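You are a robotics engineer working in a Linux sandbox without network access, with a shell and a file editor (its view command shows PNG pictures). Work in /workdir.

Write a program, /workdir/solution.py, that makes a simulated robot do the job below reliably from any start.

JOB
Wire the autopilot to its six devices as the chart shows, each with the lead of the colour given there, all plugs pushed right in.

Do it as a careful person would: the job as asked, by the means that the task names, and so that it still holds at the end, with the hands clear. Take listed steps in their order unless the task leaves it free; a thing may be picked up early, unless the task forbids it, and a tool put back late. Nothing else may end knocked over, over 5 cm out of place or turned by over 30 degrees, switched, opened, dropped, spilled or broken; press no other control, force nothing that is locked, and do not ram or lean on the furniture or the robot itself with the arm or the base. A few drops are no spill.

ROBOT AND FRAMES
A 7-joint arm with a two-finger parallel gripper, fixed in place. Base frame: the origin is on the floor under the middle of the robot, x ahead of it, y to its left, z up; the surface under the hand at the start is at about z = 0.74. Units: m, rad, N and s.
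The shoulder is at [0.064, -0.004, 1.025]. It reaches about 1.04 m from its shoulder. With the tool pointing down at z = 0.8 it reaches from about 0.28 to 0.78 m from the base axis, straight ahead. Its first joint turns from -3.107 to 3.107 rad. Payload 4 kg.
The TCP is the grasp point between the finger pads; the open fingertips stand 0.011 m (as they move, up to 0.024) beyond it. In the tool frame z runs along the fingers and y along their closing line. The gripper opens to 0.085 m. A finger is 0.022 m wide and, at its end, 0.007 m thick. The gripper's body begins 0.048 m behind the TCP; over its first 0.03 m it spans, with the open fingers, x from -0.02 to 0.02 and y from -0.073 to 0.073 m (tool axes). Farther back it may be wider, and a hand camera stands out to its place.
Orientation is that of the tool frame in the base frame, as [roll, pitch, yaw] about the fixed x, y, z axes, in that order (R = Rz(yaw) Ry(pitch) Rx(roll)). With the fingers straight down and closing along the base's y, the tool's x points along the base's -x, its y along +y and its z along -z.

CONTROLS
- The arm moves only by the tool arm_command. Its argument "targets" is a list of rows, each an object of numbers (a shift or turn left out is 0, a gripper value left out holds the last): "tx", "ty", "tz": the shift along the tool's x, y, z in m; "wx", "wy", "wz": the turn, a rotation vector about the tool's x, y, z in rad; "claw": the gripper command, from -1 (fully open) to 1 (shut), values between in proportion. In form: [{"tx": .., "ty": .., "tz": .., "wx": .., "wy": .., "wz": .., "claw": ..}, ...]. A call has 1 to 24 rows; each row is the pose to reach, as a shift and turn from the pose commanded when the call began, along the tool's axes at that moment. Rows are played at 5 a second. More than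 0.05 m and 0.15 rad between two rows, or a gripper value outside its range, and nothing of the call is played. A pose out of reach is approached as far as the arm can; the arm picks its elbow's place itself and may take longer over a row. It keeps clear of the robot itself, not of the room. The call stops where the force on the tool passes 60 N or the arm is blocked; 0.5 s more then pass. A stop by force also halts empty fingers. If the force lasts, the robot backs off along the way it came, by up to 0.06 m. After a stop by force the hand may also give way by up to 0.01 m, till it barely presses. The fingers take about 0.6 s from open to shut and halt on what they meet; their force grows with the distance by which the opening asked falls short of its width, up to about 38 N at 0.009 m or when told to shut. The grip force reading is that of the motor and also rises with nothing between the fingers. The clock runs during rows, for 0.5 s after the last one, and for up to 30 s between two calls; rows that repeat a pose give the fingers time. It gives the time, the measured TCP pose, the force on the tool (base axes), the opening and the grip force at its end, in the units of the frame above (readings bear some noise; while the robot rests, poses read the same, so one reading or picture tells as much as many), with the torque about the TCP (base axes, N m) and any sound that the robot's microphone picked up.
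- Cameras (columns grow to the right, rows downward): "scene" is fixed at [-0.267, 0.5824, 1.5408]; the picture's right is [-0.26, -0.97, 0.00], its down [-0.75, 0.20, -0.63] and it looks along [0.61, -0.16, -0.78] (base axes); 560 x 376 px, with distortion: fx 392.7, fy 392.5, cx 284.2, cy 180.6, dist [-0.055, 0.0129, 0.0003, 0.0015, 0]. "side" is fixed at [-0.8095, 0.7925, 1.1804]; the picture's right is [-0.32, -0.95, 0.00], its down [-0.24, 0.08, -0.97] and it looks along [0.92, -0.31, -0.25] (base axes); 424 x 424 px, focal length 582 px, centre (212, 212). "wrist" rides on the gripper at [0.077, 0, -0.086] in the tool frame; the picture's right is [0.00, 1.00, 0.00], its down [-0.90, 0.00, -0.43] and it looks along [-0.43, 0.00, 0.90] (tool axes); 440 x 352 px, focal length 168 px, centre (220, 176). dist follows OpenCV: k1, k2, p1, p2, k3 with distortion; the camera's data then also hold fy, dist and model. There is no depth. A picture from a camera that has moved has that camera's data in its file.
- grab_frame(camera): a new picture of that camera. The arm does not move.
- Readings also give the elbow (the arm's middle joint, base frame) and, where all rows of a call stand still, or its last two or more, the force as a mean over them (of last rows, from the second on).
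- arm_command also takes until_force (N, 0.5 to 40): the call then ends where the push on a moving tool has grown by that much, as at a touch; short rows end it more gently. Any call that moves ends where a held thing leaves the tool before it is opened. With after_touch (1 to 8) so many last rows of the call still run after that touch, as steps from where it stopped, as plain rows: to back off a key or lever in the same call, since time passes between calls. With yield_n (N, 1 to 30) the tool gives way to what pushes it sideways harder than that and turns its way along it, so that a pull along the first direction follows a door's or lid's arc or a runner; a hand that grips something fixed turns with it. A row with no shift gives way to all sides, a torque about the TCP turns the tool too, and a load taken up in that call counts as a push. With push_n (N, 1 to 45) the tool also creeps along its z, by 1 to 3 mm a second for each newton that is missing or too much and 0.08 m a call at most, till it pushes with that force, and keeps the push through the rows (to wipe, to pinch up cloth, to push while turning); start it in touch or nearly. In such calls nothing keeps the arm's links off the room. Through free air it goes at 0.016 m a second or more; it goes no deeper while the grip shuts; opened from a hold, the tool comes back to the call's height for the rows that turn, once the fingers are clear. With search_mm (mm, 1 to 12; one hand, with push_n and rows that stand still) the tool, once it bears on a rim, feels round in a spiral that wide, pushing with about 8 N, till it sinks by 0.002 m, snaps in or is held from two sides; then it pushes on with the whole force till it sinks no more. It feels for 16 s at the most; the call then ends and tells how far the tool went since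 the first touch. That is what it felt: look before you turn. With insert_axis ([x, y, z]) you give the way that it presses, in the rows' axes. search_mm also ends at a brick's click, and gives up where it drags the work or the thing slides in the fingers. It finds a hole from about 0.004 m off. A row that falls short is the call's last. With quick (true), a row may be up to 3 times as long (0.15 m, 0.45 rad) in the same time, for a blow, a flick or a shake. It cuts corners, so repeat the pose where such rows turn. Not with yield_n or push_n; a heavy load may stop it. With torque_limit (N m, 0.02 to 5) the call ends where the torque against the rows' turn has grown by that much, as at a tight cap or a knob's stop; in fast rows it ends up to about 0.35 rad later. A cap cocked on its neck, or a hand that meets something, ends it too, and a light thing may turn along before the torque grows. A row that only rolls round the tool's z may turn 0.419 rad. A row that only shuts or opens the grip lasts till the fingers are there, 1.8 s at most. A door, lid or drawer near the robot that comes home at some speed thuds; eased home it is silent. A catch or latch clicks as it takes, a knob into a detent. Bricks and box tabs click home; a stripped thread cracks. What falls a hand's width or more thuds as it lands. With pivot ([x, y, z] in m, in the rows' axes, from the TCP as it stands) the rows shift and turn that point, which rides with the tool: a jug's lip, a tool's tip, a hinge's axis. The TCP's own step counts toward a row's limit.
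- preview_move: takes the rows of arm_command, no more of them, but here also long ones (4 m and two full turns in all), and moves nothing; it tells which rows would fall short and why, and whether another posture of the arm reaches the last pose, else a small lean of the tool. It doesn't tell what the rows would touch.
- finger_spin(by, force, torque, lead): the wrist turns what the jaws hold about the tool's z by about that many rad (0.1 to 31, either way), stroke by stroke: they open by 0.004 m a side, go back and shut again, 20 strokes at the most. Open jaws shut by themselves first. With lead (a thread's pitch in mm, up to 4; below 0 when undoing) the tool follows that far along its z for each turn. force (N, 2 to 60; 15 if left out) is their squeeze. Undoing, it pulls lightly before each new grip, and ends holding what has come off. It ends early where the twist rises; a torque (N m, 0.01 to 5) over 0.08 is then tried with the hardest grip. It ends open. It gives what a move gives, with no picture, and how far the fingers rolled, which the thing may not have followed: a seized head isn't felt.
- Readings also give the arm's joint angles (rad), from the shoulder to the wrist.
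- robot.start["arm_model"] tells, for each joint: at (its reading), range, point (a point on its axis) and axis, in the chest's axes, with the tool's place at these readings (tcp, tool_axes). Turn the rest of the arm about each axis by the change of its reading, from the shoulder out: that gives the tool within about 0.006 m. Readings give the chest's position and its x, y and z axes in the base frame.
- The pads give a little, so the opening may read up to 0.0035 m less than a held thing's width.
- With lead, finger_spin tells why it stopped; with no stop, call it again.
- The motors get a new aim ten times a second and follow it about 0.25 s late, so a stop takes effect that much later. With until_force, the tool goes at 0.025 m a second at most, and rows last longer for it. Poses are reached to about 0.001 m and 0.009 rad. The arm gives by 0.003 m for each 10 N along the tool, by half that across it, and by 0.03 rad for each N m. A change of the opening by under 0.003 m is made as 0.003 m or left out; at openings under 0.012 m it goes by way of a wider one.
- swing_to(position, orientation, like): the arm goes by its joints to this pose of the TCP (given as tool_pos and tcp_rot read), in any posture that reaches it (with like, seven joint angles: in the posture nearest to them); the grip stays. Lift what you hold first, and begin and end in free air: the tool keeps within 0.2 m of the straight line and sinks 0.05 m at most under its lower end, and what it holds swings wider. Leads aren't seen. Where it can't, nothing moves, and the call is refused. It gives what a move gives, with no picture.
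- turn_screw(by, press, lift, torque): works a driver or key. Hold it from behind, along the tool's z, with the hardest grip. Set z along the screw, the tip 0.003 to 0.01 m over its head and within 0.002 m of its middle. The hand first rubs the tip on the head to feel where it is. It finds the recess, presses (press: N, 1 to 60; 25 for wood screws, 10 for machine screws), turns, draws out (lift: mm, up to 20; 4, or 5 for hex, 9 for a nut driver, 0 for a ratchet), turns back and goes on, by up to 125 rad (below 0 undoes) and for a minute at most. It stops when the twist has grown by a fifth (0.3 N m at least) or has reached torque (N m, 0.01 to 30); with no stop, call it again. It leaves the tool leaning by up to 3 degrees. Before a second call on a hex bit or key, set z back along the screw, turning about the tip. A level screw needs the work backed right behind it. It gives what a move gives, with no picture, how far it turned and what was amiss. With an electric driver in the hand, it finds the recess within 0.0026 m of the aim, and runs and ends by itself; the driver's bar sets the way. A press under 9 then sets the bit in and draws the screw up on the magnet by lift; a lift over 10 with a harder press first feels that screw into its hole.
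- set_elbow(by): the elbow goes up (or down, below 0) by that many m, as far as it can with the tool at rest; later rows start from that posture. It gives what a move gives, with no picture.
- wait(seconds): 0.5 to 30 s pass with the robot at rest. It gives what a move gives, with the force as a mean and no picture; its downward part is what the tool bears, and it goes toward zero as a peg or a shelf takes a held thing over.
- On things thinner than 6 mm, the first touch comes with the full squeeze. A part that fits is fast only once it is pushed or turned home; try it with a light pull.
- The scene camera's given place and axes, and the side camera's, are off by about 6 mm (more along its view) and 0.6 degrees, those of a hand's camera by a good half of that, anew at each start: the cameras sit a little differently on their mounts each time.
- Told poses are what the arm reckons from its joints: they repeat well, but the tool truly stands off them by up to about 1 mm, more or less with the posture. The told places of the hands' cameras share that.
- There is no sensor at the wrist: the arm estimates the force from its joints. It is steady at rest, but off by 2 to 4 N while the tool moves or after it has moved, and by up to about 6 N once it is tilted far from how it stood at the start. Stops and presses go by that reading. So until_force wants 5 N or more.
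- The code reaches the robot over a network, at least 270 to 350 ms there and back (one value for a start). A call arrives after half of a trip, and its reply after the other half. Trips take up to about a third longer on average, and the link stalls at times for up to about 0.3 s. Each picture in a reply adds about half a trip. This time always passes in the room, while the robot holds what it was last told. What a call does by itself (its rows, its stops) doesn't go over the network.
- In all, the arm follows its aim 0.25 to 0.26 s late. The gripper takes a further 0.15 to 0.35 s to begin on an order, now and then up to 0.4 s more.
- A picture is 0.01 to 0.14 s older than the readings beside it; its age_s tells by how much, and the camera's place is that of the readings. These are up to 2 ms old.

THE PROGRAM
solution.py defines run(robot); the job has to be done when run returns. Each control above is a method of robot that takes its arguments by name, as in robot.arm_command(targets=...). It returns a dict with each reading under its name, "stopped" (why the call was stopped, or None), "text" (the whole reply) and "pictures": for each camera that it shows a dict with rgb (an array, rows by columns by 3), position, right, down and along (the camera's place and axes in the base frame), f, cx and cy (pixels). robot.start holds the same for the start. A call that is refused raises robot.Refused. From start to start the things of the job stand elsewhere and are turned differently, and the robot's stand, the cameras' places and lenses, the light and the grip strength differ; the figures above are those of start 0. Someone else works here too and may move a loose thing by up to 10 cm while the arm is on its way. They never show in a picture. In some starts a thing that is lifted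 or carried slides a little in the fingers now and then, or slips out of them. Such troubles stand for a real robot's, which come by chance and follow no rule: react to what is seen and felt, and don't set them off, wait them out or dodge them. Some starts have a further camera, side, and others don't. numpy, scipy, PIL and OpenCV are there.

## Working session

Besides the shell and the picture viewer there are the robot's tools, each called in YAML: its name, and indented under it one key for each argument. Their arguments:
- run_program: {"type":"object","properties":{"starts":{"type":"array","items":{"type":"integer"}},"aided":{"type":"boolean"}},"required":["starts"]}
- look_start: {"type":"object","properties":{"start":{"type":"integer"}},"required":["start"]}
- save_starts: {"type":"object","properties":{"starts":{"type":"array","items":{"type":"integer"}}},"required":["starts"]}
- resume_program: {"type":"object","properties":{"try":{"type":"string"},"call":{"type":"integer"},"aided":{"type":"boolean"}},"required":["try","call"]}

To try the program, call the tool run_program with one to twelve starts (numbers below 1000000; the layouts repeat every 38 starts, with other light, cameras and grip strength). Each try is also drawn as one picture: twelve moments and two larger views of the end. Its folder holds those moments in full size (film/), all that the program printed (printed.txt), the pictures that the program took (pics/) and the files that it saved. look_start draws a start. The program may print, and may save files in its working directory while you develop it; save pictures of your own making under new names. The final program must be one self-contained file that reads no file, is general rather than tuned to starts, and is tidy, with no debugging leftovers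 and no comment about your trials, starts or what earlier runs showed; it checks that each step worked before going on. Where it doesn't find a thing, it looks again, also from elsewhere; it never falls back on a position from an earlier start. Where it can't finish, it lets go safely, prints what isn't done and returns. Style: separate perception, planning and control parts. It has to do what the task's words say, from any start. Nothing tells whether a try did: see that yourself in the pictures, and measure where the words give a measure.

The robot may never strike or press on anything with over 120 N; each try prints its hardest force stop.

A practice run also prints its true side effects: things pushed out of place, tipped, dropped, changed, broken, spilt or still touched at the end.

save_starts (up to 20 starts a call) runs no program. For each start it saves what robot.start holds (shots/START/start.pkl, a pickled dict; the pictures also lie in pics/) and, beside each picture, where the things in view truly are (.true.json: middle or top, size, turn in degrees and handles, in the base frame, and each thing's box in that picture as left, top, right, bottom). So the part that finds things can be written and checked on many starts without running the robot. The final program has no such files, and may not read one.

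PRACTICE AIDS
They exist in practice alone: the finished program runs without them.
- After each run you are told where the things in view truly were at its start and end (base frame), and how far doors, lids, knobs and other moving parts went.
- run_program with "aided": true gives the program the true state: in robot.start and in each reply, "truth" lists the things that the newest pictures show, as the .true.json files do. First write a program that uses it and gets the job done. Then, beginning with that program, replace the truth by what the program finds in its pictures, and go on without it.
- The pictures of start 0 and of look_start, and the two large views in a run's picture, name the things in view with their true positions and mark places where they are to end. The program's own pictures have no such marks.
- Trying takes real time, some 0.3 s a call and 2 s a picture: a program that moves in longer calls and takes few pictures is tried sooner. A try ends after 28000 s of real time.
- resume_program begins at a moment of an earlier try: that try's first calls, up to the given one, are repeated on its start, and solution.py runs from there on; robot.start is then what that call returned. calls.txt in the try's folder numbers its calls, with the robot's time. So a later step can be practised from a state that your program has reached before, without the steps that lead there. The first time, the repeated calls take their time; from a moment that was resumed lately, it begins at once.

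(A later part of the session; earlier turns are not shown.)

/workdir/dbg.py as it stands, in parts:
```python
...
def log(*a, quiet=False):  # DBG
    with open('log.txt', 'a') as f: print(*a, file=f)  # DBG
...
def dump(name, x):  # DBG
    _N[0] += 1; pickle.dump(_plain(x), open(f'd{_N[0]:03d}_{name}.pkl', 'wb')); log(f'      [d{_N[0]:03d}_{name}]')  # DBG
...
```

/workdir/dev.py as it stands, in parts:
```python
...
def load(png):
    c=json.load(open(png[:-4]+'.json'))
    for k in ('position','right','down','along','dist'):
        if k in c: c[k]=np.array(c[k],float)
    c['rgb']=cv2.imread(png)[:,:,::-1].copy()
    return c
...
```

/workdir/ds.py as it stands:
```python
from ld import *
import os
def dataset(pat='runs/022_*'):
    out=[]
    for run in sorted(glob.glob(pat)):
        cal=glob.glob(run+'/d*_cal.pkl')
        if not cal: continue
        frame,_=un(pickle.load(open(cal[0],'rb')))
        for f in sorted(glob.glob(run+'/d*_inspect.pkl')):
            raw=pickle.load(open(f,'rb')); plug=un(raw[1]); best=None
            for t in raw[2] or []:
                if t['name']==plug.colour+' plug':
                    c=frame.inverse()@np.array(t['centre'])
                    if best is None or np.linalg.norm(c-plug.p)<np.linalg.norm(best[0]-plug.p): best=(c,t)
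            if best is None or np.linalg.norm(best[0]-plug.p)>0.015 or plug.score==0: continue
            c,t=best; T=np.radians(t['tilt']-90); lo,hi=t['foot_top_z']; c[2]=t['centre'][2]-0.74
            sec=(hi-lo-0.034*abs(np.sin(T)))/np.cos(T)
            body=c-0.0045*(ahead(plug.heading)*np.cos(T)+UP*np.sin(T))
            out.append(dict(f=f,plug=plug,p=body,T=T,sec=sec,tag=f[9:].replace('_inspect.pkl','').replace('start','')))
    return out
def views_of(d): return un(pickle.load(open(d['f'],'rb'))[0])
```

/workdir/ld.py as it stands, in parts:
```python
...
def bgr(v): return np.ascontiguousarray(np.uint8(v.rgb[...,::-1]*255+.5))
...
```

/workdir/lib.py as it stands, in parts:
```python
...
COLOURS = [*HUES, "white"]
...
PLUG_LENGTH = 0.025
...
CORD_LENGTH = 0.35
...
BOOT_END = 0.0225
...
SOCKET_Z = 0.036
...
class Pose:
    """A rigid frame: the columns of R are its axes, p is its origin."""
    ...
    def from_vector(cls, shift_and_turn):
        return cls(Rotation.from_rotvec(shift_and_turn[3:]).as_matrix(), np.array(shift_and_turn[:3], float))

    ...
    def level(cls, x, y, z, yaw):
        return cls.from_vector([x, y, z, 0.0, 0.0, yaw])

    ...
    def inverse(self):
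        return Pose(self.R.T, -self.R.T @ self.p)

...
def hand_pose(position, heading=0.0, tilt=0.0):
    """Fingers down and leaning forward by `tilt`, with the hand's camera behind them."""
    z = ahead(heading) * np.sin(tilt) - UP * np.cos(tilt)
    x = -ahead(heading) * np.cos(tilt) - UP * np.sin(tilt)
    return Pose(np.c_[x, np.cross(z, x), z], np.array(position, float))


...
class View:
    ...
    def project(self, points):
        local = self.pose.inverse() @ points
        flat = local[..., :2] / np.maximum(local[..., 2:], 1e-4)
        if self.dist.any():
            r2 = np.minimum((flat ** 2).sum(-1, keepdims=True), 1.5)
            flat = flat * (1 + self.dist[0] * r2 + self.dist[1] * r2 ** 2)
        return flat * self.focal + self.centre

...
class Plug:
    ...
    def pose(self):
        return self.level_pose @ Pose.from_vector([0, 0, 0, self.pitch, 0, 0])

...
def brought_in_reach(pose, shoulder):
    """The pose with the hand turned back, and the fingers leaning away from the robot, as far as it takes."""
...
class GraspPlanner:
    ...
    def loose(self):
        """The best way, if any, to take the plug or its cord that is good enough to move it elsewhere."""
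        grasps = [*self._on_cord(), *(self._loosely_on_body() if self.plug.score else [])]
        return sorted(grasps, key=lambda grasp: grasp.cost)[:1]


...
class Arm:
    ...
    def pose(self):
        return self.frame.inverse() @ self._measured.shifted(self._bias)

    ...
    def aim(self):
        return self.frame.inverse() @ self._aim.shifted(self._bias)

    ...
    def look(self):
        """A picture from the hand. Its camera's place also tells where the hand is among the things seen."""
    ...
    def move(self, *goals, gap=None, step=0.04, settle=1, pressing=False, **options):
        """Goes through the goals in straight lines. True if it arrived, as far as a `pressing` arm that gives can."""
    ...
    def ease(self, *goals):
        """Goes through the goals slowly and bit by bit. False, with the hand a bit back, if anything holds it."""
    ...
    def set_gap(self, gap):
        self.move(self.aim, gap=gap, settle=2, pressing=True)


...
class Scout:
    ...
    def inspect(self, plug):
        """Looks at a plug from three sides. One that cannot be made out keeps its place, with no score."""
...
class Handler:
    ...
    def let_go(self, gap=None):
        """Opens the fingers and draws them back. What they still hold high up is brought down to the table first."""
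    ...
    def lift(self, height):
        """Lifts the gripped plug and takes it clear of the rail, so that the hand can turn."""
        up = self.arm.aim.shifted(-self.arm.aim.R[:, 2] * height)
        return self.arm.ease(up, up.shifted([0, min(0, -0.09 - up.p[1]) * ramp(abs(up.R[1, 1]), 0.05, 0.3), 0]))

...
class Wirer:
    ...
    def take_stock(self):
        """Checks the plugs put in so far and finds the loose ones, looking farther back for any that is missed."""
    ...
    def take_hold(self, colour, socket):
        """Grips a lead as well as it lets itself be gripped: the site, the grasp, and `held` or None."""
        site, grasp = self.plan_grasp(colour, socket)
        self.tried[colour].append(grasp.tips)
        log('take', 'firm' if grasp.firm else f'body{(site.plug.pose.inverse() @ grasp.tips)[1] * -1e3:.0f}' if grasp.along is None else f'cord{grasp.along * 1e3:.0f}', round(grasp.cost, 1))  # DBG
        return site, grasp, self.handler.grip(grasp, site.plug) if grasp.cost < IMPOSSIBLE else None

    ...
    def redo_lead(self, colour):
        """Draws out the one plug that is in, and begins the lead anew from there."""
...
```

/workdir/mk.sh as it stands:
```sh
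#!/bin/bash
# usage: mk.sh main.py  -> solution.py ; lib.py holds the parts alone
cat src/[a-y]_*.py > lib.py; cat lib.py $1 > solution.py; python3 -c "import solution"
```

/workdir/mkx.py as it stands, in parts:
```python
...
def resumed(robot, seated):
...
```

run_program:
  starts: [64,65,66,68,69,70,72,73,75,38,42,47]
  aided: false

```text
start 64: the program ran to its end; ended at 1540 s after 834 calls; force stops 0; side effects: none; picture: runs/027_start64/film.png
truly, at the start (base frame, m): blue lead middle [0.333, 0.34, 0.742]; blue plug middle [0.411, 0.425, 0.746], turned -38.0 degrees; blue plug middle [0.376, 0.445, 0.746], turned -30.0 degrees; yellow lead middle [0.551, 0.173, 0.742]; yellow plug middle [0.624, 0.262, 0.746], turned -29.0 degrees; yellow plug middle [0.587, 0.283, 0.746], turned -29.0 degrees; white lead middle [0.305, 0.453, 0.742]; white plug middle [0.405, 0.512, 0.746], turned -49.0 degrees; white plug middle [0.377, 0.544, 0.746], turned -49.0 degrees; green lead middle [0.665, 0.047, 0.742]; green plug middle [0.757, 0.116, 0.746], turned -64.0 degrees; green plug middle [0.776, 0.078, 0.746], turned -64.0 degrees; orange lead middle [0.419, 0.33, 0.742]; orange plug middle [0.509, 0.404, 0.746], turned -63.0 degrees; orange plug middle [0.527, 0.365, 0.746], turned -61.0 degrees; red lead middle [0.586, 0.096, 0.742]
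truly, at the end (base frame, m): blue lead middle [0.379, 0.414, 0.758]; blue plug middle [0.521, 0.415, 0.776], turned -45.0 degrees; blue plug middle [0.383, 0.553, 0.776], turned -44.0 degrees; yellow lead middle [0.435, 0.379, 0.77]; yellow plug middle [0.429, 0.507, 0.776], turned 136.0 degrees; yellow plug middle [0.569, 0.367, 0.776], turned -44.0 degrees; white lead middle [0.467, 0.33, 0.765]; white plug middle [0.475, 0.461, 0.776], turned -45.0 degrees; white plug middle [0.593, 0.343, 0.776], turned 135.0 degrees; green lead middle [0.545, 0.25, 0.765]; green plug middle [0.545, 0.391, 0.776], turned -45.0 degrees; green plug middle [0.687, 0.249, 0.776], turned -45.0 degrees; orange lead middle [0.666, 0.223, 0.759]; orange plug middle [0.641, 0.295, 0.776], turned -45.0 degrees; orange plug middle [0.733, 0.203, 0.776], turned -163.0 degrees; red lead middle [0.632, 0.172, 0.755]
attempts 18

start 65: the program ran to its end; ended at 3061 s after 1620 calls; force stops 0; side effects: none; picture: runs/027_start65/film.png
truly, at the start (base frame, m): blue lead middle [0.261, 0.426, 0.742]; blue plug middle [0.352, 0.497, 0.746], turned -42.0 degrees; blue plug middle [0.32, 0.524, 0.746], turned -39.0 degrees; yellow lead middle [0.346, 0.374, 0.744]; yellow plug middle [0.445, 0.422, 0.747], turned -51.0 degrees; yellow plug middle [0.431, 0.457, 0.746], turned -55.0 degrees; white lead middle [0.174, 0.492, 0.742]; white plug middle [0.27, 0.556, 0.746], turned -46.0 degrees; white plug middle [0.241, 0.586, 0.746], turned -46.0 degrees; green lead middle [0.467, 0.232, 0.742]; green plug middle [0.563, 0.295, 0.746], turned -67.0 degrees; green plug middle [0.58, 0.257, 0.746], turned -67.0 degrees; orange lead middle [0.306, 0.503, 0.743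]; orange plug middle [0.342, 0.606, 0.746], turned -38.0 degrees; orange plug middle [0.385, 0.595, 0.746], turned -30.0 degrees; red lead middle [0.431, 0.371, 0.742]
truly, at the end (base frame, m): blue lead middle [0.221, 0.565, 0.757]; blue plug middle [0.277, 0.73, 0.777], turned 135.0 degrees; blue plug middle [0.31, 0.449, 0.748], turned 144.0 degrees; yellow lead middle [0.334, 0.555, 0.756]; yellow plug middle [0.323, 0.684, 0.776], turned -45.0 degrees; yellow plug middle [0.463, 0.544, 0.776], turned -45.0 degrees; white lead middle [0.357, 0.524, 0.77]; white plug middle [0.369, 0.638, 0.776], turned 135.0 degrees; white plug middle [0.486, 0.519, 0.776], turned -46.0 degrees; green lead middle [0.452, 0.435, 0.765]; green plug middle [0.581, 0.426, 0.776], turned 134.0 degrees; green plug middle [0.439, 0.568, 0.776], turned -44.0 degrees; orange lead middle [0.504, 0.348, 0.766]; orange plug middle [0.535, 0.472, 0.776], turned -45.0 degrees; orange plug middle [0.627, 0.38, 0.776], turned -46.0 degrees; red lead middle [0.53, 0.361, 0.765]
Not done: too many attempts failed. Still without a plug: port A.

start 66: the program ran to its end; ended at 1201 s after 661 calls; force stops 0; side effects: none; picture: runs/027_start66/film.png
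truly, at the start (base frame, m): blue lead middle [0.157, 0.478, 0.742]; blue plug middle [0.202, 0.584, 0.746], turned -13.0 degrees; blue plug middle [0.161, 0.593, 0.746], turned -13.0 degrees; yellow lead middle [0.286, 0.417, 0.742]; yellow plug middle [0.39, 0.465, 0.746], turned -55.0 degrees; yellow plug middle [0.366, 0.5, 0.746], turned -55.0 degrees; white lead middle [0.083, 0.591, 0.742]; white plug middle [0.151, 0.684, 0.746], turned -26.0 degrees; white plug middle [0.113, 0.703, 0.746], turned -26.0 degrees; green lead middle [0.35, 0.25, 0.743]; green plug middle [0.396, 0.356, 0.746], turned -34.0 degrees; green plug middle [0.43, 0.331, 0.746], turned -34.0 degrees; orange lead middle [0.251, 0.5, 0.742]; orange plug middle [0.288, 0.609, 0.746], turned -29.0 degrees; orange plug middle [0.325, 0.589, 0.746], turned -29.0 degrees; red lead middle [0.397, 0.286, 0.742]
truly, at the end (base frame, m): blue lead middle [0.169, 0.63, 0.763]; blue plug middle [0.171, 0.765, 0.776], turned 135.0 degrees; blue plug middle [0.309, 0.627, 0.776], turned 135.0 degrees; yellow lead middle [0.218, 0.577, 0.755]; yellow plug middle [0.357, 0.579, 0.776], turned -46.0 degrees; yellow plug middle [0.217, 0.719, 0.776], turned -44.0 degrees; white lead middle [0.254, 0.544, 0.768]; white plug middle [0.263, 0.673, 0.776], turned -45.0 degrees; white plug middle [0.381, 0.555, 0.776], turned 135.0 degrees; green lead middle [0.334, 0.462, 0.758]; green plug middle [0.333, 0.603, 0.776], turned -44.0 degrees; green plug middle [0.475, 0.461, 0.776], turned -46.0 degrees; orange lead middle [0.409, 0.397, 0.768]; orange plug middle [0.521, 0.415, 0.776], turned -45.0 degrees; orange plug middle [0.429, 0.507, 0.776], turned 135.0 degrees; red lead middle [0.423,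 0.391, 0.767]
attempts 14

start 68: the program ran to its end; ended at 2183 s after 1158 calls; force stops 0; side effects: none; picture: runs/027_start68/film.png
truly, at the start (base frame, m): blue lead middle [0.135, 0.412, 0.742]; blue plug middle [0.246, 0.441, 0.746], turned -65.0 degrees; blue plug middle [0.229, 0.479, 0.746], turned -65.0 degrees; yellow lead middle [0.349, 0.254, 0.742]; yellow plug middle [0.445, 0.317, 0.746], turned -46.0 degrees; yellow plug middle [0.416, 0.347, 0.746], turned -46.0 degrees; white lead middle [0.157, 0.531, 0.742]; white plug middle [0.27, 0.553, 0.746], turned -68.0 degrees; white plug middle [0.255, 0.592, 0.746], turned -68.0 degrees; green lead middle [0.559, 0.079, 0.742]; green plug middle [0.574, 0.193, 0.746], turned -18.0 degrees; green plug middle [0.614, 0.18, 0.746], turned -18.0 degrees; orange lead middle [0.246, 0.376, 0.742]; orange plug middle [0.334, 0.451, 0.746], turned -60.0 degrees; orange plug middle [0.355, 0.414, 0.746], turned -60.0 degrees; red lead middle [0.471, 0.211, 0.742]
truly, at the end (base frame, m): blue lead middle [0.244, 0.491, 0.767]; blue plug middle [0.242, 0.623, 0.776], turned 136.0 degrees; blue plug middle [0.379, 0.486, 0.776], turned -46.0 degrees; yellow lead middle [0.315, 0.429, 0.765]; yellow plug middle [0.287, 0.578, 0.776], turned 135.0 degrees; yellow plug middle [0.427, 0.438, 0.776], turned -46.0 degrees; white lead middle [0.32, 0.397, 0.757]; white plug middle [0.452, 0.414, 0.776], turned -45.0 degrees; white plug middle [0.334, 0.532, 0.776], turned -45.0 degrees; green lead middle [0.406, 0.354, 0.766]; green plug middle [0.546, 0.32, 0.776], turned -46.0 degrees; green plug middle [0.403, 0.462, 0.776], turned 134.0 degrees; orange lead middle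 [0.481, 0.249, 0.769]; orange plug middle [0.592, 0.274, 0.776], turned 135.0 degrees; orange plug middle [0.5, 0.365, 0.776], turned -44.0 degrees; red lead middle [0.489, 0.247, 0.758]
attempts 24

start 69: the program ran to its end; ended at 1943 s after 1059 calls; force stops 0; side effects: none; picture: runs/027_start69/film.png
truly, at the start (base frame, m): blue lead middle [0.421, 0.3, 0.742]; blue plug middle [0.526, 0.252, 0.746], turned -103.0 degrees; blue plug middle [0.535, 0.293, 0.746], turned -103.0 degrees; yellow lead middle [0.437, 0.0, 0.743]; yellow plug middle [0.539, 0.054, 0.746], turned -52.0 degrees; yellow plug middle [0.513, 0.087, 0.746], turned -52.0 degrees; white lead middle [0.434, 0.393, 0.742]; white plug middle [0.549, 0.394, 0.746], turned -79.0 degrees; white plug middle [0.542, 0.435, 0.746], turned -79.0 degrees; green lead middle [0.373, -0.115, 0.742]; green plug middle [0.483, -0.08, 0.746], turned -83.0 degrees; green plug middle [0.488, -0.121, 0.746], turned -83.0 degrees; orange lead middle [0.396, 0.231, 0.742]; orange plug middle [0.503, 0.187, 0.746], turned -124.0 degrees; orange plug middle [0.48, 0.152, 0.746], turned -124.0 degrees; red lead middle [0.424, -0.013, 0.744]
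truly, at the end (base frame, m): blue lead middle [0.478, 0.337, 0.76]; blue plug middle [0.562, 0.225, 0.776], turned -91.0 degrees; blue plug middle [0.562, 0.42, 0.776], turned 90.0 degrees; yellow lead middle [0.461, 0.253, 0.758]; yellow plug middle [0.562, 0.157, 0.776], turned -92.0 degrees; yellow plug middle [0.562, 0.355, 0.776], turned -89.0 degrees; white lead middle [0.457, 0.208, 0.763]; white plug middle [0.562, 0.123, 0.776], turned -91.0 degrees; white plug middle [0.562, 0.29, 0.776], turned -90.0 degrees; green lead middle [0.481, 0.105, 0.764]; green plug middle [0.562, -0.01, 0.776], turned -91.0 degrees; green plug middle [0.562, 0.191, 0.776], turned 91.0 degrees; orange lead middle [0.504, -0.005, 0.765]; orange plug middle [0.562, -0.075, 0.776], turned 44.0 degrees; orange plug middle [0.562, 0.055, 0.776], turned 90.0 degrees; red lead middle [0.467, -0.025, 0.757]
attempts 23

start 70: the program ran to its end; ended at 1636 s after 879 calls; force stops 0; side effects: none; picture: runs/027_start70/film.png
truly, at the start (base frame, m): blue lead middle [0.372, 0.083, 0.742]; blue plug middle [0.477, 0.124, 0.746], turned -62.0 degrees; blue plug middle [0.459, 0.161, 0.746], turned -57.0 degrees; yellow lead middle [0.406, -0.121, 0.743]; yellow plug middle [0.514, -0.081, 0.746], turned -60.0 degrees; yellow plug middle [0.492, -0.046, 0.746], turned -60.0 degrees; white lead middle [0.434, 0.177, 0.742]; white plug middle [0.551, 0.181, 0.746], turned -56.0 degrees; white plug middle [0.527, 0.215, 0.746], turned -56.0 degrees; green lead middle [0.347, -0.331, 0.742]; green plug middle [0.45, -0.279, 0.746], turned -74.0 degrees; green plug middle [0.461, -0.32, 0.746], turned -74.0 degrees; orange lead middle [0.392, 0.02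, 0.742]; orange plug middle [0.496, 0.071, 0.746], turned -72.0 degrees; orange plug middle [0.507, 0.029, 0.746], turned -79.0 degrees; red lead middle [0.358, -0.101, 0.744]
truly, at the end (base frame, m): blue lead middle [0.462, 0.174, 0.756]; blue plug middle [0.562, 0.075, 0.776], turned -91.0 degrees; blue plug middle [0.562, 0.27, 0.776], turned -89.0 degrees; yellow lead middle [0.48, 0.11, 0.77]; yellow plug middle [0.562, 0.205, 0.776], turned 90.0 degrees; yellow plug middle [0.562, 0.007, 0.776], turned -89.0 degrees; white lead middle [0.485, 0.045, 0.766]; white plug middle [0.562, 0.14, 0.776], turned 90.0 degrees; white plug middle [0.562, -0.027, 0.776], turned -90.0 degrees; green lead middle [0.47, -0.069, 0.764]; green plug middle [0.562, 0.041, 0.776], turned 91.0 degrees; green plug middle [0.562, -0.16, 0.776], turned -91.0 degrees; orange lead middle [0.458, -0.141, 0.765]; orange plug middle [0.562, -0.225, 0.776], turned -122.0 degrees; orange plug middle [0.562, -0.095, 0.776], turned 90.0 degrees; red lead middle [0.487, -0.173, 0.772]
attempts 19

start 72: the program ran to its end; ended at 1996 s after 1101 calls; force stops 0; side effects: none; picture: runs/027_start72/film.png
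truly, at the start (base frame, m): blue lead middle [0.051, 0.439, 0.742]; blue plug middle [0.151, 0.495, 0.746], turned -50.0 degrees; blue plug middle [0.124, 0.528, 0.746], turned -50.0 degrees; yellow lead middle [0.27, 0.385, 0.744]; yellow plug middle [0.379, 0.427, 0.746], turned -54.0 degrees; yellow plug middle [0.354, 0.461, 0.746], turned -54.0 degrees; white lead middle [0.057, 0.57, 0.742]; white plug middle [0.15, 0.638, 0.746], turned -43.0 degrees; white plug middle [0.12, 0.667, 0.746], turned -43.0 degrees; green lead middle [0.376, 0.252, 0.742]; green plug middle [0.471, 0.317, 0.746], turned -66.0 degrees; green plug middle [0.487, 0.278, 0.746], turned -66.0 degrees; orange lead middle [0.226, 0.414, 0.742]; orange plug middle [0.226, 0.529, 0.746], turned -10.0 degrees; orange plug middle [0.267, 0.521, 0.746], turned -10.0 degrees; red lead middle [0.232, 0.277, 0.742]
truly, at the end (base frame, m): blue lead middle [0.134, 0.59, 0.756]; blue plug middle [0.273, 0.592, 0.776], turned -46.0 degrees; blue plug middle [0.136, 0.73, 0.776], turned -44.0 degrees; yellow lead middle [0.188, 0.552, 0.768]; yellow plug middle [0.181, 0.684, 0.776], turned 136.0 degrees; yellow plug middle [0.321, 0.544, 0.776], turned -45.0 degrees; white lead middle [0.212, 0.506, 0.756]; white plug middle [0.346, 0.52, 0.776], turned -45.0 degrees; white plug middle [0.228, 0.638, 0.776], turned -45.0 degrees; green lead middle [0.308, 0.433, 0.768]; green plug middle [0.44, 0.426, 0.776], turned 135.0 degrees; green plug middle [0.297, 0.568, 0.776], turned -45.0 degrees; orange lead middle [0.398, 0.438, 0.763]; orange plug middle [0.486, 0.38, 0.776], turned -45.0 degrees; orange plug middle [0.394, 0.472, 0.776], turned 135.0 degrees; red lead middle [0.39, 0.361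, 0.767]
attempts 26

start 73: the program ran to its end; ended at 1519 s after 840 calls; force stops 0; side effects: none; picture: runs/027_start73/film.png
truly, at the start (base frame, m): blue lead middle [0.368, 0.19, 0.742]; blue plug middle [0.462, 0.124, 0.746], turned -114.0 degrees; blue plug middle [0.479, 0.162, 0.746], turned -114.0 degrees; yellow lead middle [0.424, -0.033, 0.742]; yellow plug middle [0.538, -0.053, 0.746], turned -89.0 degrees; yellow plug middle [0.537, -0.011, 0.746], turned -89.0 degrees; white lead middle [0.404, 0.287, 0.742]; white plug middle [0.503, 0.228, 0.746], turned -110.0 degrees; white plug middle [0.518, 0.267, 0.746], turned -110.0 degrees; green lead middle [0.319, -0.238, 0.742]; green plug middle [0.429, -0.271, 0.746], turned -118.0 degrees; green plug middle [0.41, -0.309, 0.746], turned -118.0 degrees; orange lead middle [0.414, 0.077, 0.742]; orange plug middle [0.529, 0.083, 0.746], turned -98.0 degrees; orange plug middle [0.524, 0.041, 0.746], turned -98.0 degrees; red lead middle [0.411, -0.166, 0.742]
truly, at the end (base frame, m): blue lead middle [0.509, 0.161, 0.766]; blue plug middle [0.562, 0.075, 0.776], turned -90.0 degrees; blue plug middle [0.562, 0.27, 0.776], turned 90.0 degrees; yellow lead middle [0.505, 0.116, 0.775]; yellow plug middle [0.562, 0.205, 0.776], turned -89.0 degrees; yellow plug middle [0.562, 0.007, 0.776], turned 89.0 degrees; white lead middle [0.502, 0.09, 0.775]; white plug middle [0.562, 0.14, 0.776], turned -90.0 degrees; white plug middle [0.562, -0.027, 0.776], turned 89.0 degrees; green lead middle [0.463, -0.058, 0.778]; green plug middle [0.562, 0.041, 0.776], turned -90.0 degrees; green plug middle [0.562, -0.16, 0.776], turned -90.0 degrees; orange lead middle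 [0.474, -0.144, 0.766]; orange plug middle [0.562, -0.225, 0.776], turned -90.0 degrees; orange plug middle [0.562, -0.095, 0.776], turned 90.0 degrees; red lead middle [0.468, -0.176, 0.756]
attempts 18

start 75: the program ran to its end; ended at 1258 s after 693 calls; force stops 0; side effects: none; picture: runs/027_start75/film.png
truly, at the start (base frame, m): blue lead middle [0.182, 0.5, 0.742]; blue plug middle [0.272, 0.572, 0.746], turned -42.0 degrees; blue plug middle [0.239, 0.598, 0.746], turned -47.0 degrees; yellow lead middle [0.315, 0.278, 0.742]; yellow plug middle [0.387, 0.368, 0.746], turned -28.0 degrees; yellow plug middle [0.35, 0.387, 0.746], turned -28.0 degrees; white lead middle [0.088, 0.478, 0.743]; white plug middle [0.202, 0.51, 0.747], turned -58.0 degrees; white plug middle [0.166, 0.565, 0.746], turned -54.0 degrees; green lead middle [0.479, 0.148, 0.742]; green plug middle [0.548, 0.24, 0.746], turned -48.0 degrees; green plug middle [0.576, 0.208, 0.746], turned -48.0 degrees; orange lead middle [0.2, 0.396, 0.742]; orange plug middle [0.301, 0.452, 0.746], turned -72.0 degrees; orange plug middle [0.314, 0.412, 0.746], turned -72.0 degrees; red lead middle [0.366, 0.187, 0.742]
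truly, at the end (base frame, m): blue lead middle [0.209, 0.527, 0.766]; blue plug middle [0.206, 0.659, 0.776], turned 135.0 degrees; blue plug middle [0.344, 0.521, 0.776], turned -46.0 degrees; yellow lead middle [0.259, 0.474, 0.768]; yellow plug middle [0.252, 0.613, 0.776], turned -44.0 degrees; yellow plug middle [0.392, 0.473, 0.776], turned 134.0 degrees; white lead middle [0.284, 0.434, 0.756]; white plug middle [0.416, 0.449, 0.776], turned -45.0 degrees; white plug middle [0.298, 0.567, 0.776], turned -45.0 degrees; green lead middle [0.379, 0.365, 0.77]; green plug middle [0.51, 0.355, 0.776], turned 135.0 degrees; green plug middle [0.368, 0.497, 0.776], turned -45.0 degrees; orange lead middle [0.441, 0.298, 0.768]; orange plug middle [0.465, 0.401, 0.776], turned -45.0 degrees; orange plug middle [0.557, 0.309, 0.776], turned 135.0 degrees; red lead middle [0.455, 0.277, 0.756]
attempts 14

start 38: the program ran to its end; ended at 1368 s after 741 calls; force stops 0; side effects: none; picture: runs/027_start38/film.png
truly, at the start (base frame, m): blue lead middle [0.16, 0.445, 0.744]; blue plug middle [0.201, 0.554, 0.746], turned -9.0 degrees; blue plug middle [0.159, 0.559, 0.746], turned -9.0 degrees; yellow lead middle [0.244, 0.422, 0.743]; yellow plug middle [0.359, 0.419, 0.746], turned -79.0 degrees; yellow plug middle [0.353, 0.46, 0.746], turned -81.0 degrees; white lead middle [-0.003, 0.528, 0.742]; white plug middle [0.103, 0.574, 0.746], turned -56.0 degrees; white plug middle [0.079, 0.609, 0.746], turned -56.0 degrees; green lead middle [0.42, 0.144, 0.744]; green plug middle [0.488, 0.237, 0.746], turned -42.0 degrees; green plug middle [0.497, 0.221, 0.746], turned -40.0 degrees; orange lead middle [0.209, 0.389, 0.744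]; orange plug middle [0.233, 0.499, 0.747], turned -26.0 degrees; orange plug middle [0.277, 0.487, 0.747], turned -23.0 degrees; red lead middle [0.387, 0.193, 0.742]
truly, at the end (base frame, m): blue lead middle [0.18, 0.558, 0.764]; blue plug middle [0.171, 0.694, 0.776], turned -44.0 degrees; blue plug middle [0.308, 0.556, 0.776], turned 134.0 degrees; yellow lead middle [0.23, 0.523, 0.771]; yellow plug middle [0.357, 0.508, 0.777], turned -45.0 degrees; yellow plug middle [0.216, 0.648, 0.775], turned 135.0 degrees; white lead middle [0.251, 0.478, 0.771]; white plug middle [0.263, 0.603, 0.776], turned 135.0 degrees; white plug middle [0.381, 0.485, 0.776], turned -45.0 degrees; green lead middle [0.334, 0.39, 0.772]; green plug middle [0.475, 0.39, 0.776], turned 135.0 degrees; green plug middle [0.333, 0.533, 0.776], turned 135.0 degrees; orange lead middle [0.407, 0.331, 0.766]; orange plug middle [0.521, 0.345, 0.776], turned -45.0 degrees; orange plug middle [0.429, 0.436, 0.776], turned 135.0 degrees; red lead middle [0.423, 0.321, 0.766]
attempts 16

start 42: the program ran to its end; ended at 1664 s after 914 calls; force stops 0; side effects: none; picture: runs/027_start42/film.png
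truly, at the start (base frame, m): blue lead middle [0.216, 0.497, 0.743]; blue plug middle [0.288, 0.587, 0.746], turned -31.0 degrees; blue plug middle [0.251, 0.607, 0.746], turned -28.0 degrees; yellow lead middle [0.347, 0.409, 0.743]; yellow plug middle [0.43, 0.454, 0.746], turned -83.0 degrees; yellow plug middle [0.425, 0.496, 0.746], turned -83.0 degrees; white lead middle [0.114, 0.557, 0.742]; white plug middle [0.207, 0.625, 0.746], turned -43.0 degrees; white plug middle [0.177, 0.654, 0.746], turned -43.0 degrees; green lead middle [0.549, 0.181, 0.742]; green plug middle [0.558, 0.295, 0.746], turned -15.0 degrees; green plug middle [0.599, 0.284, 0.746], turned -16.0 degrees; orange lead middle [0.228, 0.427, 0.743]; orange plug middle [0.328, 0.486, 0.746], turned -67.0 degrees; orange plug middle [0.341, 0.446, 0.746], turned -71.0 degrees; red lead middle [0.298, 0.331, 0.743]
truly, at the end (base frame, m): blue lead middle [0.209, 0.588, 0.76]; blue plug middle [0.344, 0.592, 0.776], turned -45.0 degrees; blue plug middle [0.206, 0.73, 0.776], turned -45.0 degrees; yellow lead middle [0.329, 0.558, 0.773]; yellow plug middle [0.252, 0.684, 0.776], turned -44.0 degrees; yellow plug middle [0.392, 0.544, 0.776], turned -45.0 degrees; white lead middle [0.286, 0.512, 0.764]; white plug middle [0.298, 0.638, 0.776], turned 135.0 degrees; white plug middle [0.416, 0.52, 0.776], turned -46.0 degrees; green lead middle [0.37, 0.428, 0.754]; green plug middle [0.368, 0.568, 0.776], turned -45.0 degrees; green plug middle [0.51, 0.426, 0.776], turned -45.0 degrees; orange lead middle [0.448, 0.383, 0.757]; orange plug middle [0.557, 0.38, 0.776], turned -44.0 degrees; orange plug middle [0.464, 0.472, 0.776], turned -46.0 degrees; red lead middle [0.472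, 0.35, 0.764]
attempts 19

start 47: the program ran to its end; ended at 1334 s after 714 calls; force stops 0; side effects: none; picture: runs/027_start47/film.png
truly, at the start (base frame, m): blue lead middle [0.153, 0.52, 0.743]; blue plug middle [0.233, 0.606, 0.746], turned -38.0 degrees; blue plug middle [0.195, 0.624, 0.746], turned -32.0 degrees; yellow lead middle [0.303, 0.327, 0.742]; yellow plug middle [0.382, 0.411, 0.746], turned -33.0 degrees; yellow plug middle [0.346, 0.433, 0.746], turned -33.0 degrees; white lead middle [0.013, 0.658, 0.741]; white plug middle [0.128, 0.659, 0.746], turned -79.0 degrees; white plug middle [0.12, 0.7, 0.746], turned -79.0 degrees; green lead middle [0.475, 0.171, 0.742]; green plug middle [0.538, 0.268, 0.746], turned -44.0 degrees; green plug middle [0.568, 0.239, 0.746], turned -44.0 degrees; orange lead middle [0.182, 0.493, 0.743]; orange plug middle [0.277, 0.557, 0.746], turned -64.0 degrees; orange plug middle [0.295, 0.521, 0.746], turned -68.0 degrees; red lead middle [0.32, 0.216, 0.742]
truly, at the end (base frame, m): blue lead middle [0.179, 0.55, 0.757]; blue plug middle [0.309, 0.556, 0.776], turned -45.0 degrees; blue plug middle [0.171, 0.694, 0.776], turned -45.0 degrees; yellow lead middle [0.253, 0.539, 0.761]; yellow plug middle [0.217, 0.648, 0.776], turned -44.0 degrees; yellow plug middle [0.357, 0.508, 0.776], turned 135.0 degrees; white lead middle [0.248, 0.469, 0.757]; white plug middle [0.381, 0.485, 0.776], turned -45.0 degrees; white plug middle [0.263, 0.602, 0.776], turned -45.0 degrees; green lead middle [0.334, 0.393, 0.756]; green plug middle [0.333, 0.532, 0.776], turned -44.0 degrees; green plug middle [0.475, 0.39, 0.776], turned -45.0 degrees; orange lead middle [0.408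, 0.332, 0.767]; orange plug middle [0.521, 0.344, 0.775], turned -45.0 degrees; orange plug middle [0.429, 0.436, 0.776], turned 135.0 degrees; red lead middle [0.42, 0.312, 0.757]
attempts 15
```

```bash
cd /workdir; cp -r src src_v6; python3 lg.py 027; python3 lg.py 027_start65 f
```

```text
027_start38 .....a.r..r.... 1253s attempts 16
027_start42 r.p.r..r.a4..r.a.2. 1588s attempts 19
027_start47 .........a.rr.. 1257s attempts 15
027_start64 ........r.aaaaU... 1461s attempts 18
027_start65 ........rr.ma.g.aSUSUSUSUSUSUSUSUSUSU 2950s Not done: too many attempts failed. Still without a plug: port A.
027_start66 ........r.... 1084s attempts 14
027_start68 ........r3SUaIaIUSU.r.a. 2109s attempts 24
027_start69 ......r....rIgr.pappUa. 1858s attempts 23
027_start70 ......trrgrr...... 1527s attempts 19
027_start72 2.......rtI.aaeeUmaaaUa... 1916s attempts 26
027_start73 ..........rg2aSUa. 1436s attempts 18
027_start75 ..r.2....r..2. 1182s attempts 14
027_start65 ........rr.ma.g.aSUSUSUSUSUSUSUSUSUSU 2950s Not done: too many attempts failed. Still without a plug: port A.
   726s blueA L(-100,-210 < c0.1) #37 -62,-125,6 h0.1 f21.5 b0.8 #38 -104,-127,6 h0.1 f25.6 b1.0 cord35 2.4 gap2.9
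   816s yellowA L(-30,-210 < c0.0) #40 56,-108,6 h-0.2 f17.6 b1.0 #41 26,-97,6 h-0.1 f24.1 b1.0 cord45 2.5 gap2.2
   1004s yellowB #47 18,-202,6 h-2.7 f100.0 body-0 0.4 again 0,-6 s0.67
   1028s yellowB #50 18,-202,6 h-2.7 f101.9 cord0 1.1 gap13.3 to -32,-200 h-1.2
   1142s blueA L(-60,-190 < c0.2) #56 -216,-237,11 h0.9 f2.5 gap13.0
   1278s blueB #63 -93,-174,10 h-2.4 f102.5 body-0 0.4 gap13.3 to -133,-170 h-0.9
   1336s blueB #66 -119,-159,6 h-1.8 f0.0 gap13.0 F ! stretch [-10.99   1.78  -2.52] [-2.34  1.76 -0.9 ]
   1418s blueB L(-130,-210 < c0.9)  pop unplug [-0.78  0.63  1.7 ] 0.0173 before | 2.4/5 4.3/13 9.4/27 OK
   1512s blueB #71 -142,-184,6 h-1.6 f0.0 gap13.3 F ! stretch [-10.89   2.36  -2.81] [-4.03  0.91 -2.8 ]
   1596s blueB L(-250,-210 > c1.1) ! crosswise  pop unplug [-0.85  0.71  0.4 ] 0.0173 before | 3.3/6 4.9/11 10.3/25 OK
   1683s blueB #76 -196,-227,7 h1.1 f0.0 gap13.3 F ! stretch [-10.29   2.23  -3.87] [-4.32  1.9  -2.5 ]
   1771s blueB L(-90,-210 < c0.2)  pop unplug [ 0.35  1.49 -0.3 ] 0.0169 before | 0.9/9 1.1/19 | 2.9/6 4.4/15 9.7/26 OK
   1870s blueB #81 -59,-188,6 h-1.0 f0.0 gap13.3 F ! stretch [-10.04   2.46  -1.33] [-4.03  1.19 -2.5 ]
   1945s blueB L(-50,-180 < c0.3)  pop unplug [-0.5   0.49  0.5 ] 0.0173 before | 2.6/6 3.9/13 10.1/25 OK
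   2042s blueB #86 -24,-165,10 h-0.9 f2.5 gap13.3 F ! stretch [-10.45   1.68  -1.89] [-4.25  1.12 -2.3 ]
   2115s blueB L(-130,-210 < c0.6) ! crosswise  pop unplug [0.56 0.85 0.3 ] 0.0173 before | 2.2/7 4.1/14 9.5/25 OK
   2206s blueB #91 -119,-223,6 h-0.8 f0.0 gap13.0 F ! stretch [-9.66  3.06 -3.18] [-2.62  0.35 -1.4 ]
   2283s blueB L(-80,-210 < c1.0)  pop unplug [-0.57  1.7   0.9 ] 0.0169 before | 2.7/5 4.3/13 9.4/26 OK
   2382s blueB #96 -62,-193,6 h-0.7 f0.0 gap13.0 F ! stretch [-10.25   1.63  -2.27] [-2.69  2.12 -0.9 ]
   2455s blueB L(-90,-190 < c1.0)  pop unplug [-0.57  1.55  1.  ] 0.0169 before | 2.9/5 4.0/12 9.3/25 OK
   2545s blueB #101 -78,-174,6 h-0.6 f0.0 gap13.3 F ! stretch [-10.14   1.94  -2.63] [-4.11  1.97 -0.6 ]
   2615s blueB L(-50,-180 < c0.5) ! crosswise  pop unplug [-0.78  0.07  0.2 ] 0.0169 before | 2.4/6 4.1/15 9.3/27 OK
   2710s blueB #106 -43,-190,9 h-0.8 f2.5 gap13.3 F ! stretch [-11.51   2.9   -2.54] [-3.25  0.56 -2.5 ]
   2780s blueB L(-120,-210 < c0.4)  pop unplug [-0.78  1.34  0.  ] 0.0169 before | 2.9/8 4.9/14 9.7/27 OK
   2873s blueB #111 -109,-192,7 h-0.6 p-2 f0.0 gap13.3 F ! stretch [-10.25   1.32  -3.63] [-3.61  1.05 -1.6 ]
   2950s blueB L(-80,-210 < c0.7)  pop unplug [-1.34  0.49  0.3 ] 0.0173 before | 0.7/8 0.7/16 | 0.5/9 0.6/17 | 2.3/7 4.5/14 9.3/29 OK
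```

```bash
cd /workdir && cat > t52.py <<'E'
from ds import *
ims=[]
run=sys.argv[1]
for n in map(int,sys.argv[2:]):
    views,plug,_=load(run,n)
    im=bgr(views[1]); x,y=np.int32(views[1].project(plug.p))
    im=cv2.copyMakeBorder(im,100,100,100,100,0)[y+100-60:y+100+50,x+100-80:x+100+80]
    im=cv2.resize(im,None,fx=2.5,fy=2.5,interpolation=cv2.INTER_CUBIC); cv2.putText(im,str(n),(5,20),0,.6,(0,0,0),2); ims.append(im)
while len(ims)%4: ims.append(ims[0]*0)
cv2.imwrite('v/a.png',np.vstack([np.hstack(ims[k:k+4]) for k in range(0,len(ims),4)]))
E
python3 t52.py 027_start65 56 63 66 71 76 81 86 91 96 101 106 111; python3 lg.py 027_start65 all 700 1340; ls runs/027_start65 | head -8; ls runs/027_start65/pics | wc -l; ls runs/027_start65/film
```

```text
027_start65 ........rr.ma.g.aSUSUSUSUSUSUSUSUSUSU 2950s Not done: too many attempts failed. Still without a plug: port A.
   726s blueA L(-100,-210 < c0.1) #37 -62,-125,6 h0.1 f21.5 b0.8 #38 -104,-127,6 h0.1 f25.6 b1.0 cord35 2.4 gap2.9
   816s yellowA L(-30,-210 < c0.0) #40 56,-108,6 h-0.2 f17.6 b1.0 #41 26,-97,6 h-0.1 f24.1 b1.0 cord45 2.5 gap2.2
   906s yellowA L(10,-190 < c0.1) #43 -74,-207,6 h-0.8 f0.0 b1.0 OK
   1004s yellowB #47 18,-202,6 h-2.7 f100.0 body-0 0.4 again 0,-6 s0.67
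   1028s yellowB #50 18,-202,6 h-2.7 f101.9 cord0 1.1 gap13.3 to -32,-200 h-1.2
   1080s yellowB #52 -28,-222,10 h-1.2 p-15 f0.0 OK
   1142s blueA L(-60,-190 < c0.2) #56 -216,-237,11 h0.9 f2.5 gap13.0
   1178s blueA L(-60,-190 < c0.2) #59 -124,-226,6 h-1.2 f0.0 OK
   1278s blueB #63 -93,-174,10 h-2.4 f102.5 body-0 0.4 gap13.3 to -133,-170 h-0.9
   1336s blueB #66 -119,-159,6 h-1.8 f0.0 gap13.0 F ! stretch [-10.99   1.78  -2.52] [-2.34  1.76 -0.9 ]
calls.txt
d001_chart.pkl
d002_cal.pkl
d003_survey.pkl
d004_inspect.pkl
d005_again.pkl
d006_before.pkl
d007_survey.pkl
516
00_0s.png
01_80s.png
02_135s.png
03_275s.png
04_526s.png
05_799s.png
06_987s.png
07_1350s.png
08_1845s.png
09_2390s.png
10_2650s.png
11_3061s.png
```

View /workdir/v/a.png

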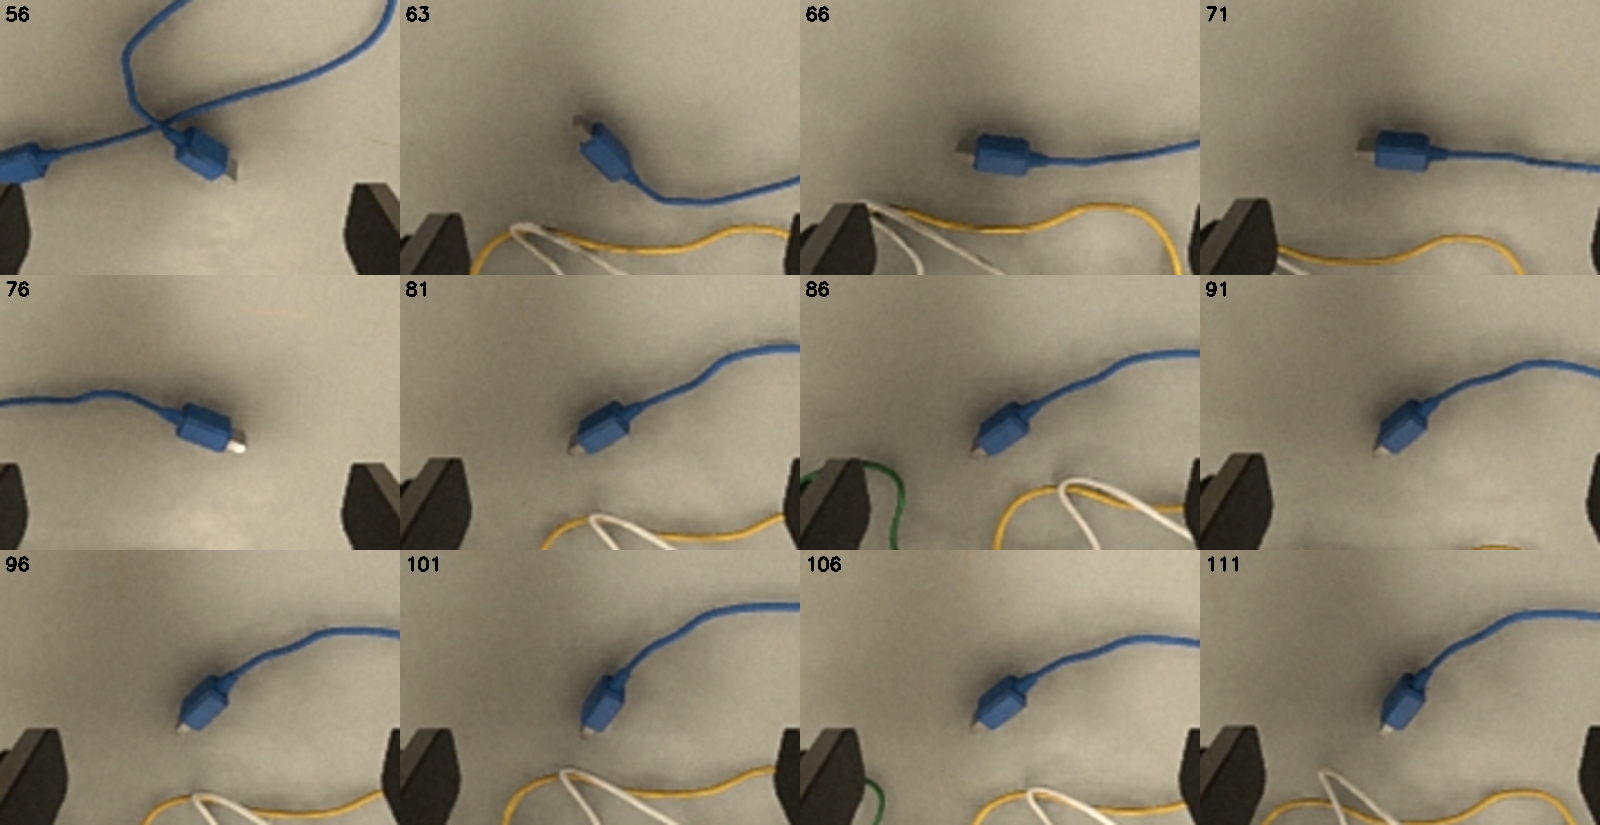

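```bash
cd /workdir && cat mkx.py; for f in x5.py x6.py x7.py; do echo "--- $f"; cat $f; done; ls -d runs/02[45]*; grep -n -i "roll\|topple\|tip" src_v4/p_job.py src_v3/p_job.py | head -20; sed -n 1,5p runs/027_start65/calls.txt; awk '$0 ~ /13[3-9][0-9]\.|14[0-2][0-9]\./' runs/027_start65/calls.txt | head -80 | cut -c1-100
```

```text
# usage: mkx.py RUN script.py : builds solution.py with that run's calibration and start embedded
import sys,os,pickle,glob
from ld import *
run=sys.argv[1]; s=int(run.split('start')[1])
frame,off=un(pickle.load(open(glob.glob(f'runs/{run}/d*_cal.pkl')[0],'rb')))
st=pickle.load(open(f'shots/{s}/start.pkl','rb'))
keep={k:st[k] for k in ('arm_model','chest position','chest axes')}
keep=eval(repr(keep),{'array':lambda x,**k:x,'np':np})
head=f'''
def resumed(robot, seated):
    robot.start.update({keep!r})
    w = Wirer(robot); arm = w.arm
    arm.frame = Pose.from_vector({frame.vector().tolist()}); arm.camera_offset = Pose.from_vector({off.vector().tolist()})
    arm._side = int(np.sign(arm.joints[2]))
    S = {{s.name[-3:].strip(): s for s in DEVICES + PORTS}}
    w.wiring = dict(blue=(S['GPS'], S['t A']), yellow=(S['VER'], S['t C']), white=(S['ZER'], S['t D']), green=(S['t B'], S['DIO']), orange=(S['t F'], S['EED']), red=(S['t E'], S['WER']))
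    for c, k in seated: w.seated[w.wiring[c][k]] = c
    arm.look()
    return w, arm, w.handler, w.scout
'''
open('main.tmp','w').write(open('dbg.py').read()+head+open(sys.argv[2]).read())
os.system('./mk.sh main.tmp')
--- x5.py

def run(robot):
    w, arm, h, sc = resumed(robot, [('blue', 0)])
    site = sc.inspect(Plug('blue', np.array([-.081, -.165, .0065]), -0.6, FLAT, 0.7))
    grasp = GraspPlanner(site, arm.shoulder, w.seated, [], True).firm(0.1)
    grasp.firm = False
    held = h.grip(grasp, site.plug)
    anchor = np.array([-0.28, -0.035, SOCKET_Z])
    d = unit(np.array([0.33, -0.12, 0.0])); hd = heading_of(d)
    at = lambda s: Pose.level(*(anchor + d * s), hd) @ held.inverse()
    h.lift(0.04)
    arm.ease(at(0.27))
    for s in np.arange(0.29, 0.40, 0.02):
        ok = arm.move(at(s), step=0.0015, settle=0, until_force=5)
        log('stretch', ok, round(((arm.pose @ held).p - anchor) @ d * 1e3, 1), arm.force, arm.reply['text'][:150])
        if not ok: break
    dump('v', arm.look())
    arm.move(arm.aim, settle=3, pressing=True); log('rest', round(((arm.pose @ held).p - anchor) @ d * 1e3, 1), arm.force, arm.gap)
    s = ((arm.pose @ held).p - anchor) @ d
    arm.move(at(s - 0.03)); log('slack', arm.force)
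    dump('v', arm.look())
    arm.move(at(s - 0.03).shifted(UP * -0.022))
    h.let_go(0.03)
    p = (at(s - 0.03) @ held).p; p[2] = 0.0065
    site = sc.inspect(Plug('blue', p, hd, FLAT, 0.0))
    for t in arm.last['truth']:
        if t['name'] == 'blue plug': log(t)
--- x6.py

def run(robot):
    w, arm, h, sc = resumed(robot, SEATED)
    w.on_top = COLOUR
    for k in range(5):
        w.take_stock()
        if not w.open_sockets(COLOUR): break
        w.advance(COLOUR)
--- x7.py
SEATED=[('blue',0)]; COLOUR='blue'

def run(robot):
    w, arm, h, sc = resumed(robot, SEATED)
    w.on_top = COLOUR
    for k in range(5):
        w.take_stock()
        if not w.open_sockets(COLOUR): break
        w.advance(COLOUR)
runs/024_start2
runs/025_start2
src_v4/p_job.py:437:        self.tried[colour].append(grasp.tips)
src_v4/p_job.py:438:        log('take', 'firm' if grasp.firm else f'body{(site.plug.pose.inverse() @ grasp.tips)[1] * -1e3:.0f}' if grasp.along is None else f'cord{grasp.along * 1e3:.0f}', round(grasp.cost, 1))  # DBG
src_v3/p_job.py:408:        self.tried[colour].append(grasp.tips)
src_v3/p_job.py:409:        log('take', 'firm' if grasp.firm else f'body{(site.plug.pose.inverse() @ grasp.tips)[1] * -1e3:.0f}' if grasp.along is None else f'cord{grasp.along * 1e3:.0f}', round(grasp.cost, 1))  # DBG
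1 1.3 s arm_command
2 12.6 s swing_to
3 15.2 s arm_command
4 15.5 s grab_frame
5 18.2 s arm_command
732 1330.5 s set_elbow
733 1330.8 s grab_frame
734 1333.2 s arm_command
735 1333.5 s grab_frame
736 1336.1 s arm_command
737 1336.5 s grab_frame
738 1340.1 s arm_command
739 1340.4 s grab_frame
740 1342.4 s arm_command
741 1342.7 s grab_frame
742 1344.8 s arm_command
743 1345.2 s grab_frame
744 1348.5 s arm_command
745 1350.5 s arm_command
746 1352.5 s arm_command
747 1354.5 s set_elbow
748 1355.8 s arm_command
749 1356.1 s grab_frame
750 1359.5 s arm_command
751 1361.3 s arm_command
752 1363.3 s arm_command
753 1365.4 s arm_command
754 1366.5 s arm_command
755 1368.2 s arm_command
756 1369.8 s arm_command
757 1371.5 s arm_command
758 1373.2 s arm_command
759 1375.0 s set_elbow
760 1376.7 s arm_command
761 1378.4 s arm_command
762 1380.2 s arm_command
763 1382.0 s set_elbow
764 1383.7 s arm_command
765 1388.8 s arm_command
766 1390.1 s arm_command
767 1392.1 s arm_command
768 1394.1 s arm_command
769 1397.6 s arm_command
770 1398.9 s arm_command
771 1400.7 s arm_command
772 1402.7 s arm_command
773 1404.7 s arm_command
774 1406.7 s arm_command
775 1408.8 s arm_command
776 1410.9 s arm_command
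777 1412.6 s set_elbow
778 1412.9 s grab_frame
779 1415.3 s arm_command
780 1415.6 s grab_frame
781 1418.1 s arm_command
782 1418.5 s grab_frame
783 1420.9 s arm_command
784 1422.2 s arm_command
785 1425.4 s arm_command
786 1427.2 s arm_command
787 1429.5 s arm_command
```

save_starts:
  starts: [65]

```text
shots/65: start.pkl, pics/000_scene.true.json, pics/000_wrist.true.json, pics/000_side.true.json
```

```bash
cd /workdir && cat > x8.py <<'E'

E_, K_, PITCH_, ROLL_ = 0.5, 0.9, -0.5, 0.0
def pitched(a): return Pose.from_vector([0, 0, 0, a, 0, 0])
def report(arm, tag):
    dump('v', arm.look())
    for t in arm.last['truth']:
        if t['name'] == 'blue plug' and t['centre'][2] < 0.77: log('!!', tag, arm.frame.inverse() @ np.array(t['centre']) * 1e3, t['tilt'], t['yaw'], t['foot_top_z'])
def kink(arm, h, held, socket):
    boot = Pose.level(socket.u, -PLUG_LENGTH / 2 - BOOT_END, SOCKET_Z, 1.83 * np.sign(socket.u))
    slack, taut = (brought_in_reach(boot @ pitched(E_) @ Pose.level(0, CORD_LENGTH + more, 0, 0) @ pitched(-K_) @ Pose.level(0, BOOT_END, 0, 0) @ held.inverse(), arm.shoulder) for more in (-0.028, 0.02))
    arm.ease(brought_in_reach(hand_pose((arm.aim.p + slack.p) / 2), arm.shoulder), slack)
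    arm.move(taut, step=0.002, settle=0, until_force=6)
    log('! stretch', (arm.pose.p - taut.p) * 1e3, arm.force)
    dump('v', arm.look())
    arm.move(slack, pressing=True)
    down = boot @ Pose.level(0, CORD_LENGTH - 0.005, 0.019 - SOCKET_Z, 0) @ Pose.from_vector([0, 0, 0, 0, ROLL_, 0]) @ pitched(PITCH_) @ held.inverse()
    log('down', arm.ease(down), arm.joints)
    report(arm, 'down')
    arm.set_gap(0.035)
    report(arm, 'open')
    h.let_go(0.035)
    report(arm, 'left')
def run(robot):
    w, arm, h, sc = resumed(robot, [('blue', 0)] + [(c, k) for c in COLOURS if c != 'blue' for k in (0, 1)])
    w.on_top = 'blue'
    w.take_stock()
    site, grasp, held = w.take_hold('blue', w.wiring['blue'][1])
    h.lift(0.06)
    kink(arm, h, held, w.wiring['blue'][0])
    w.take_stock()
    sc.inspect(w.loose['blue'][0]); report(arm, 'after')
    w.redo_lead('blue')
    w.take_stock()
    sc.inspect(w.loose['blue'][0]); report(arm, 'landed')
E
echo written
```

```text
written
```

```bash
cd /workdir && python3 mkx.py 027_start65 x8.py; python3 chk.py
```

```text
undefined set()
unused set()
attrs? set()
```

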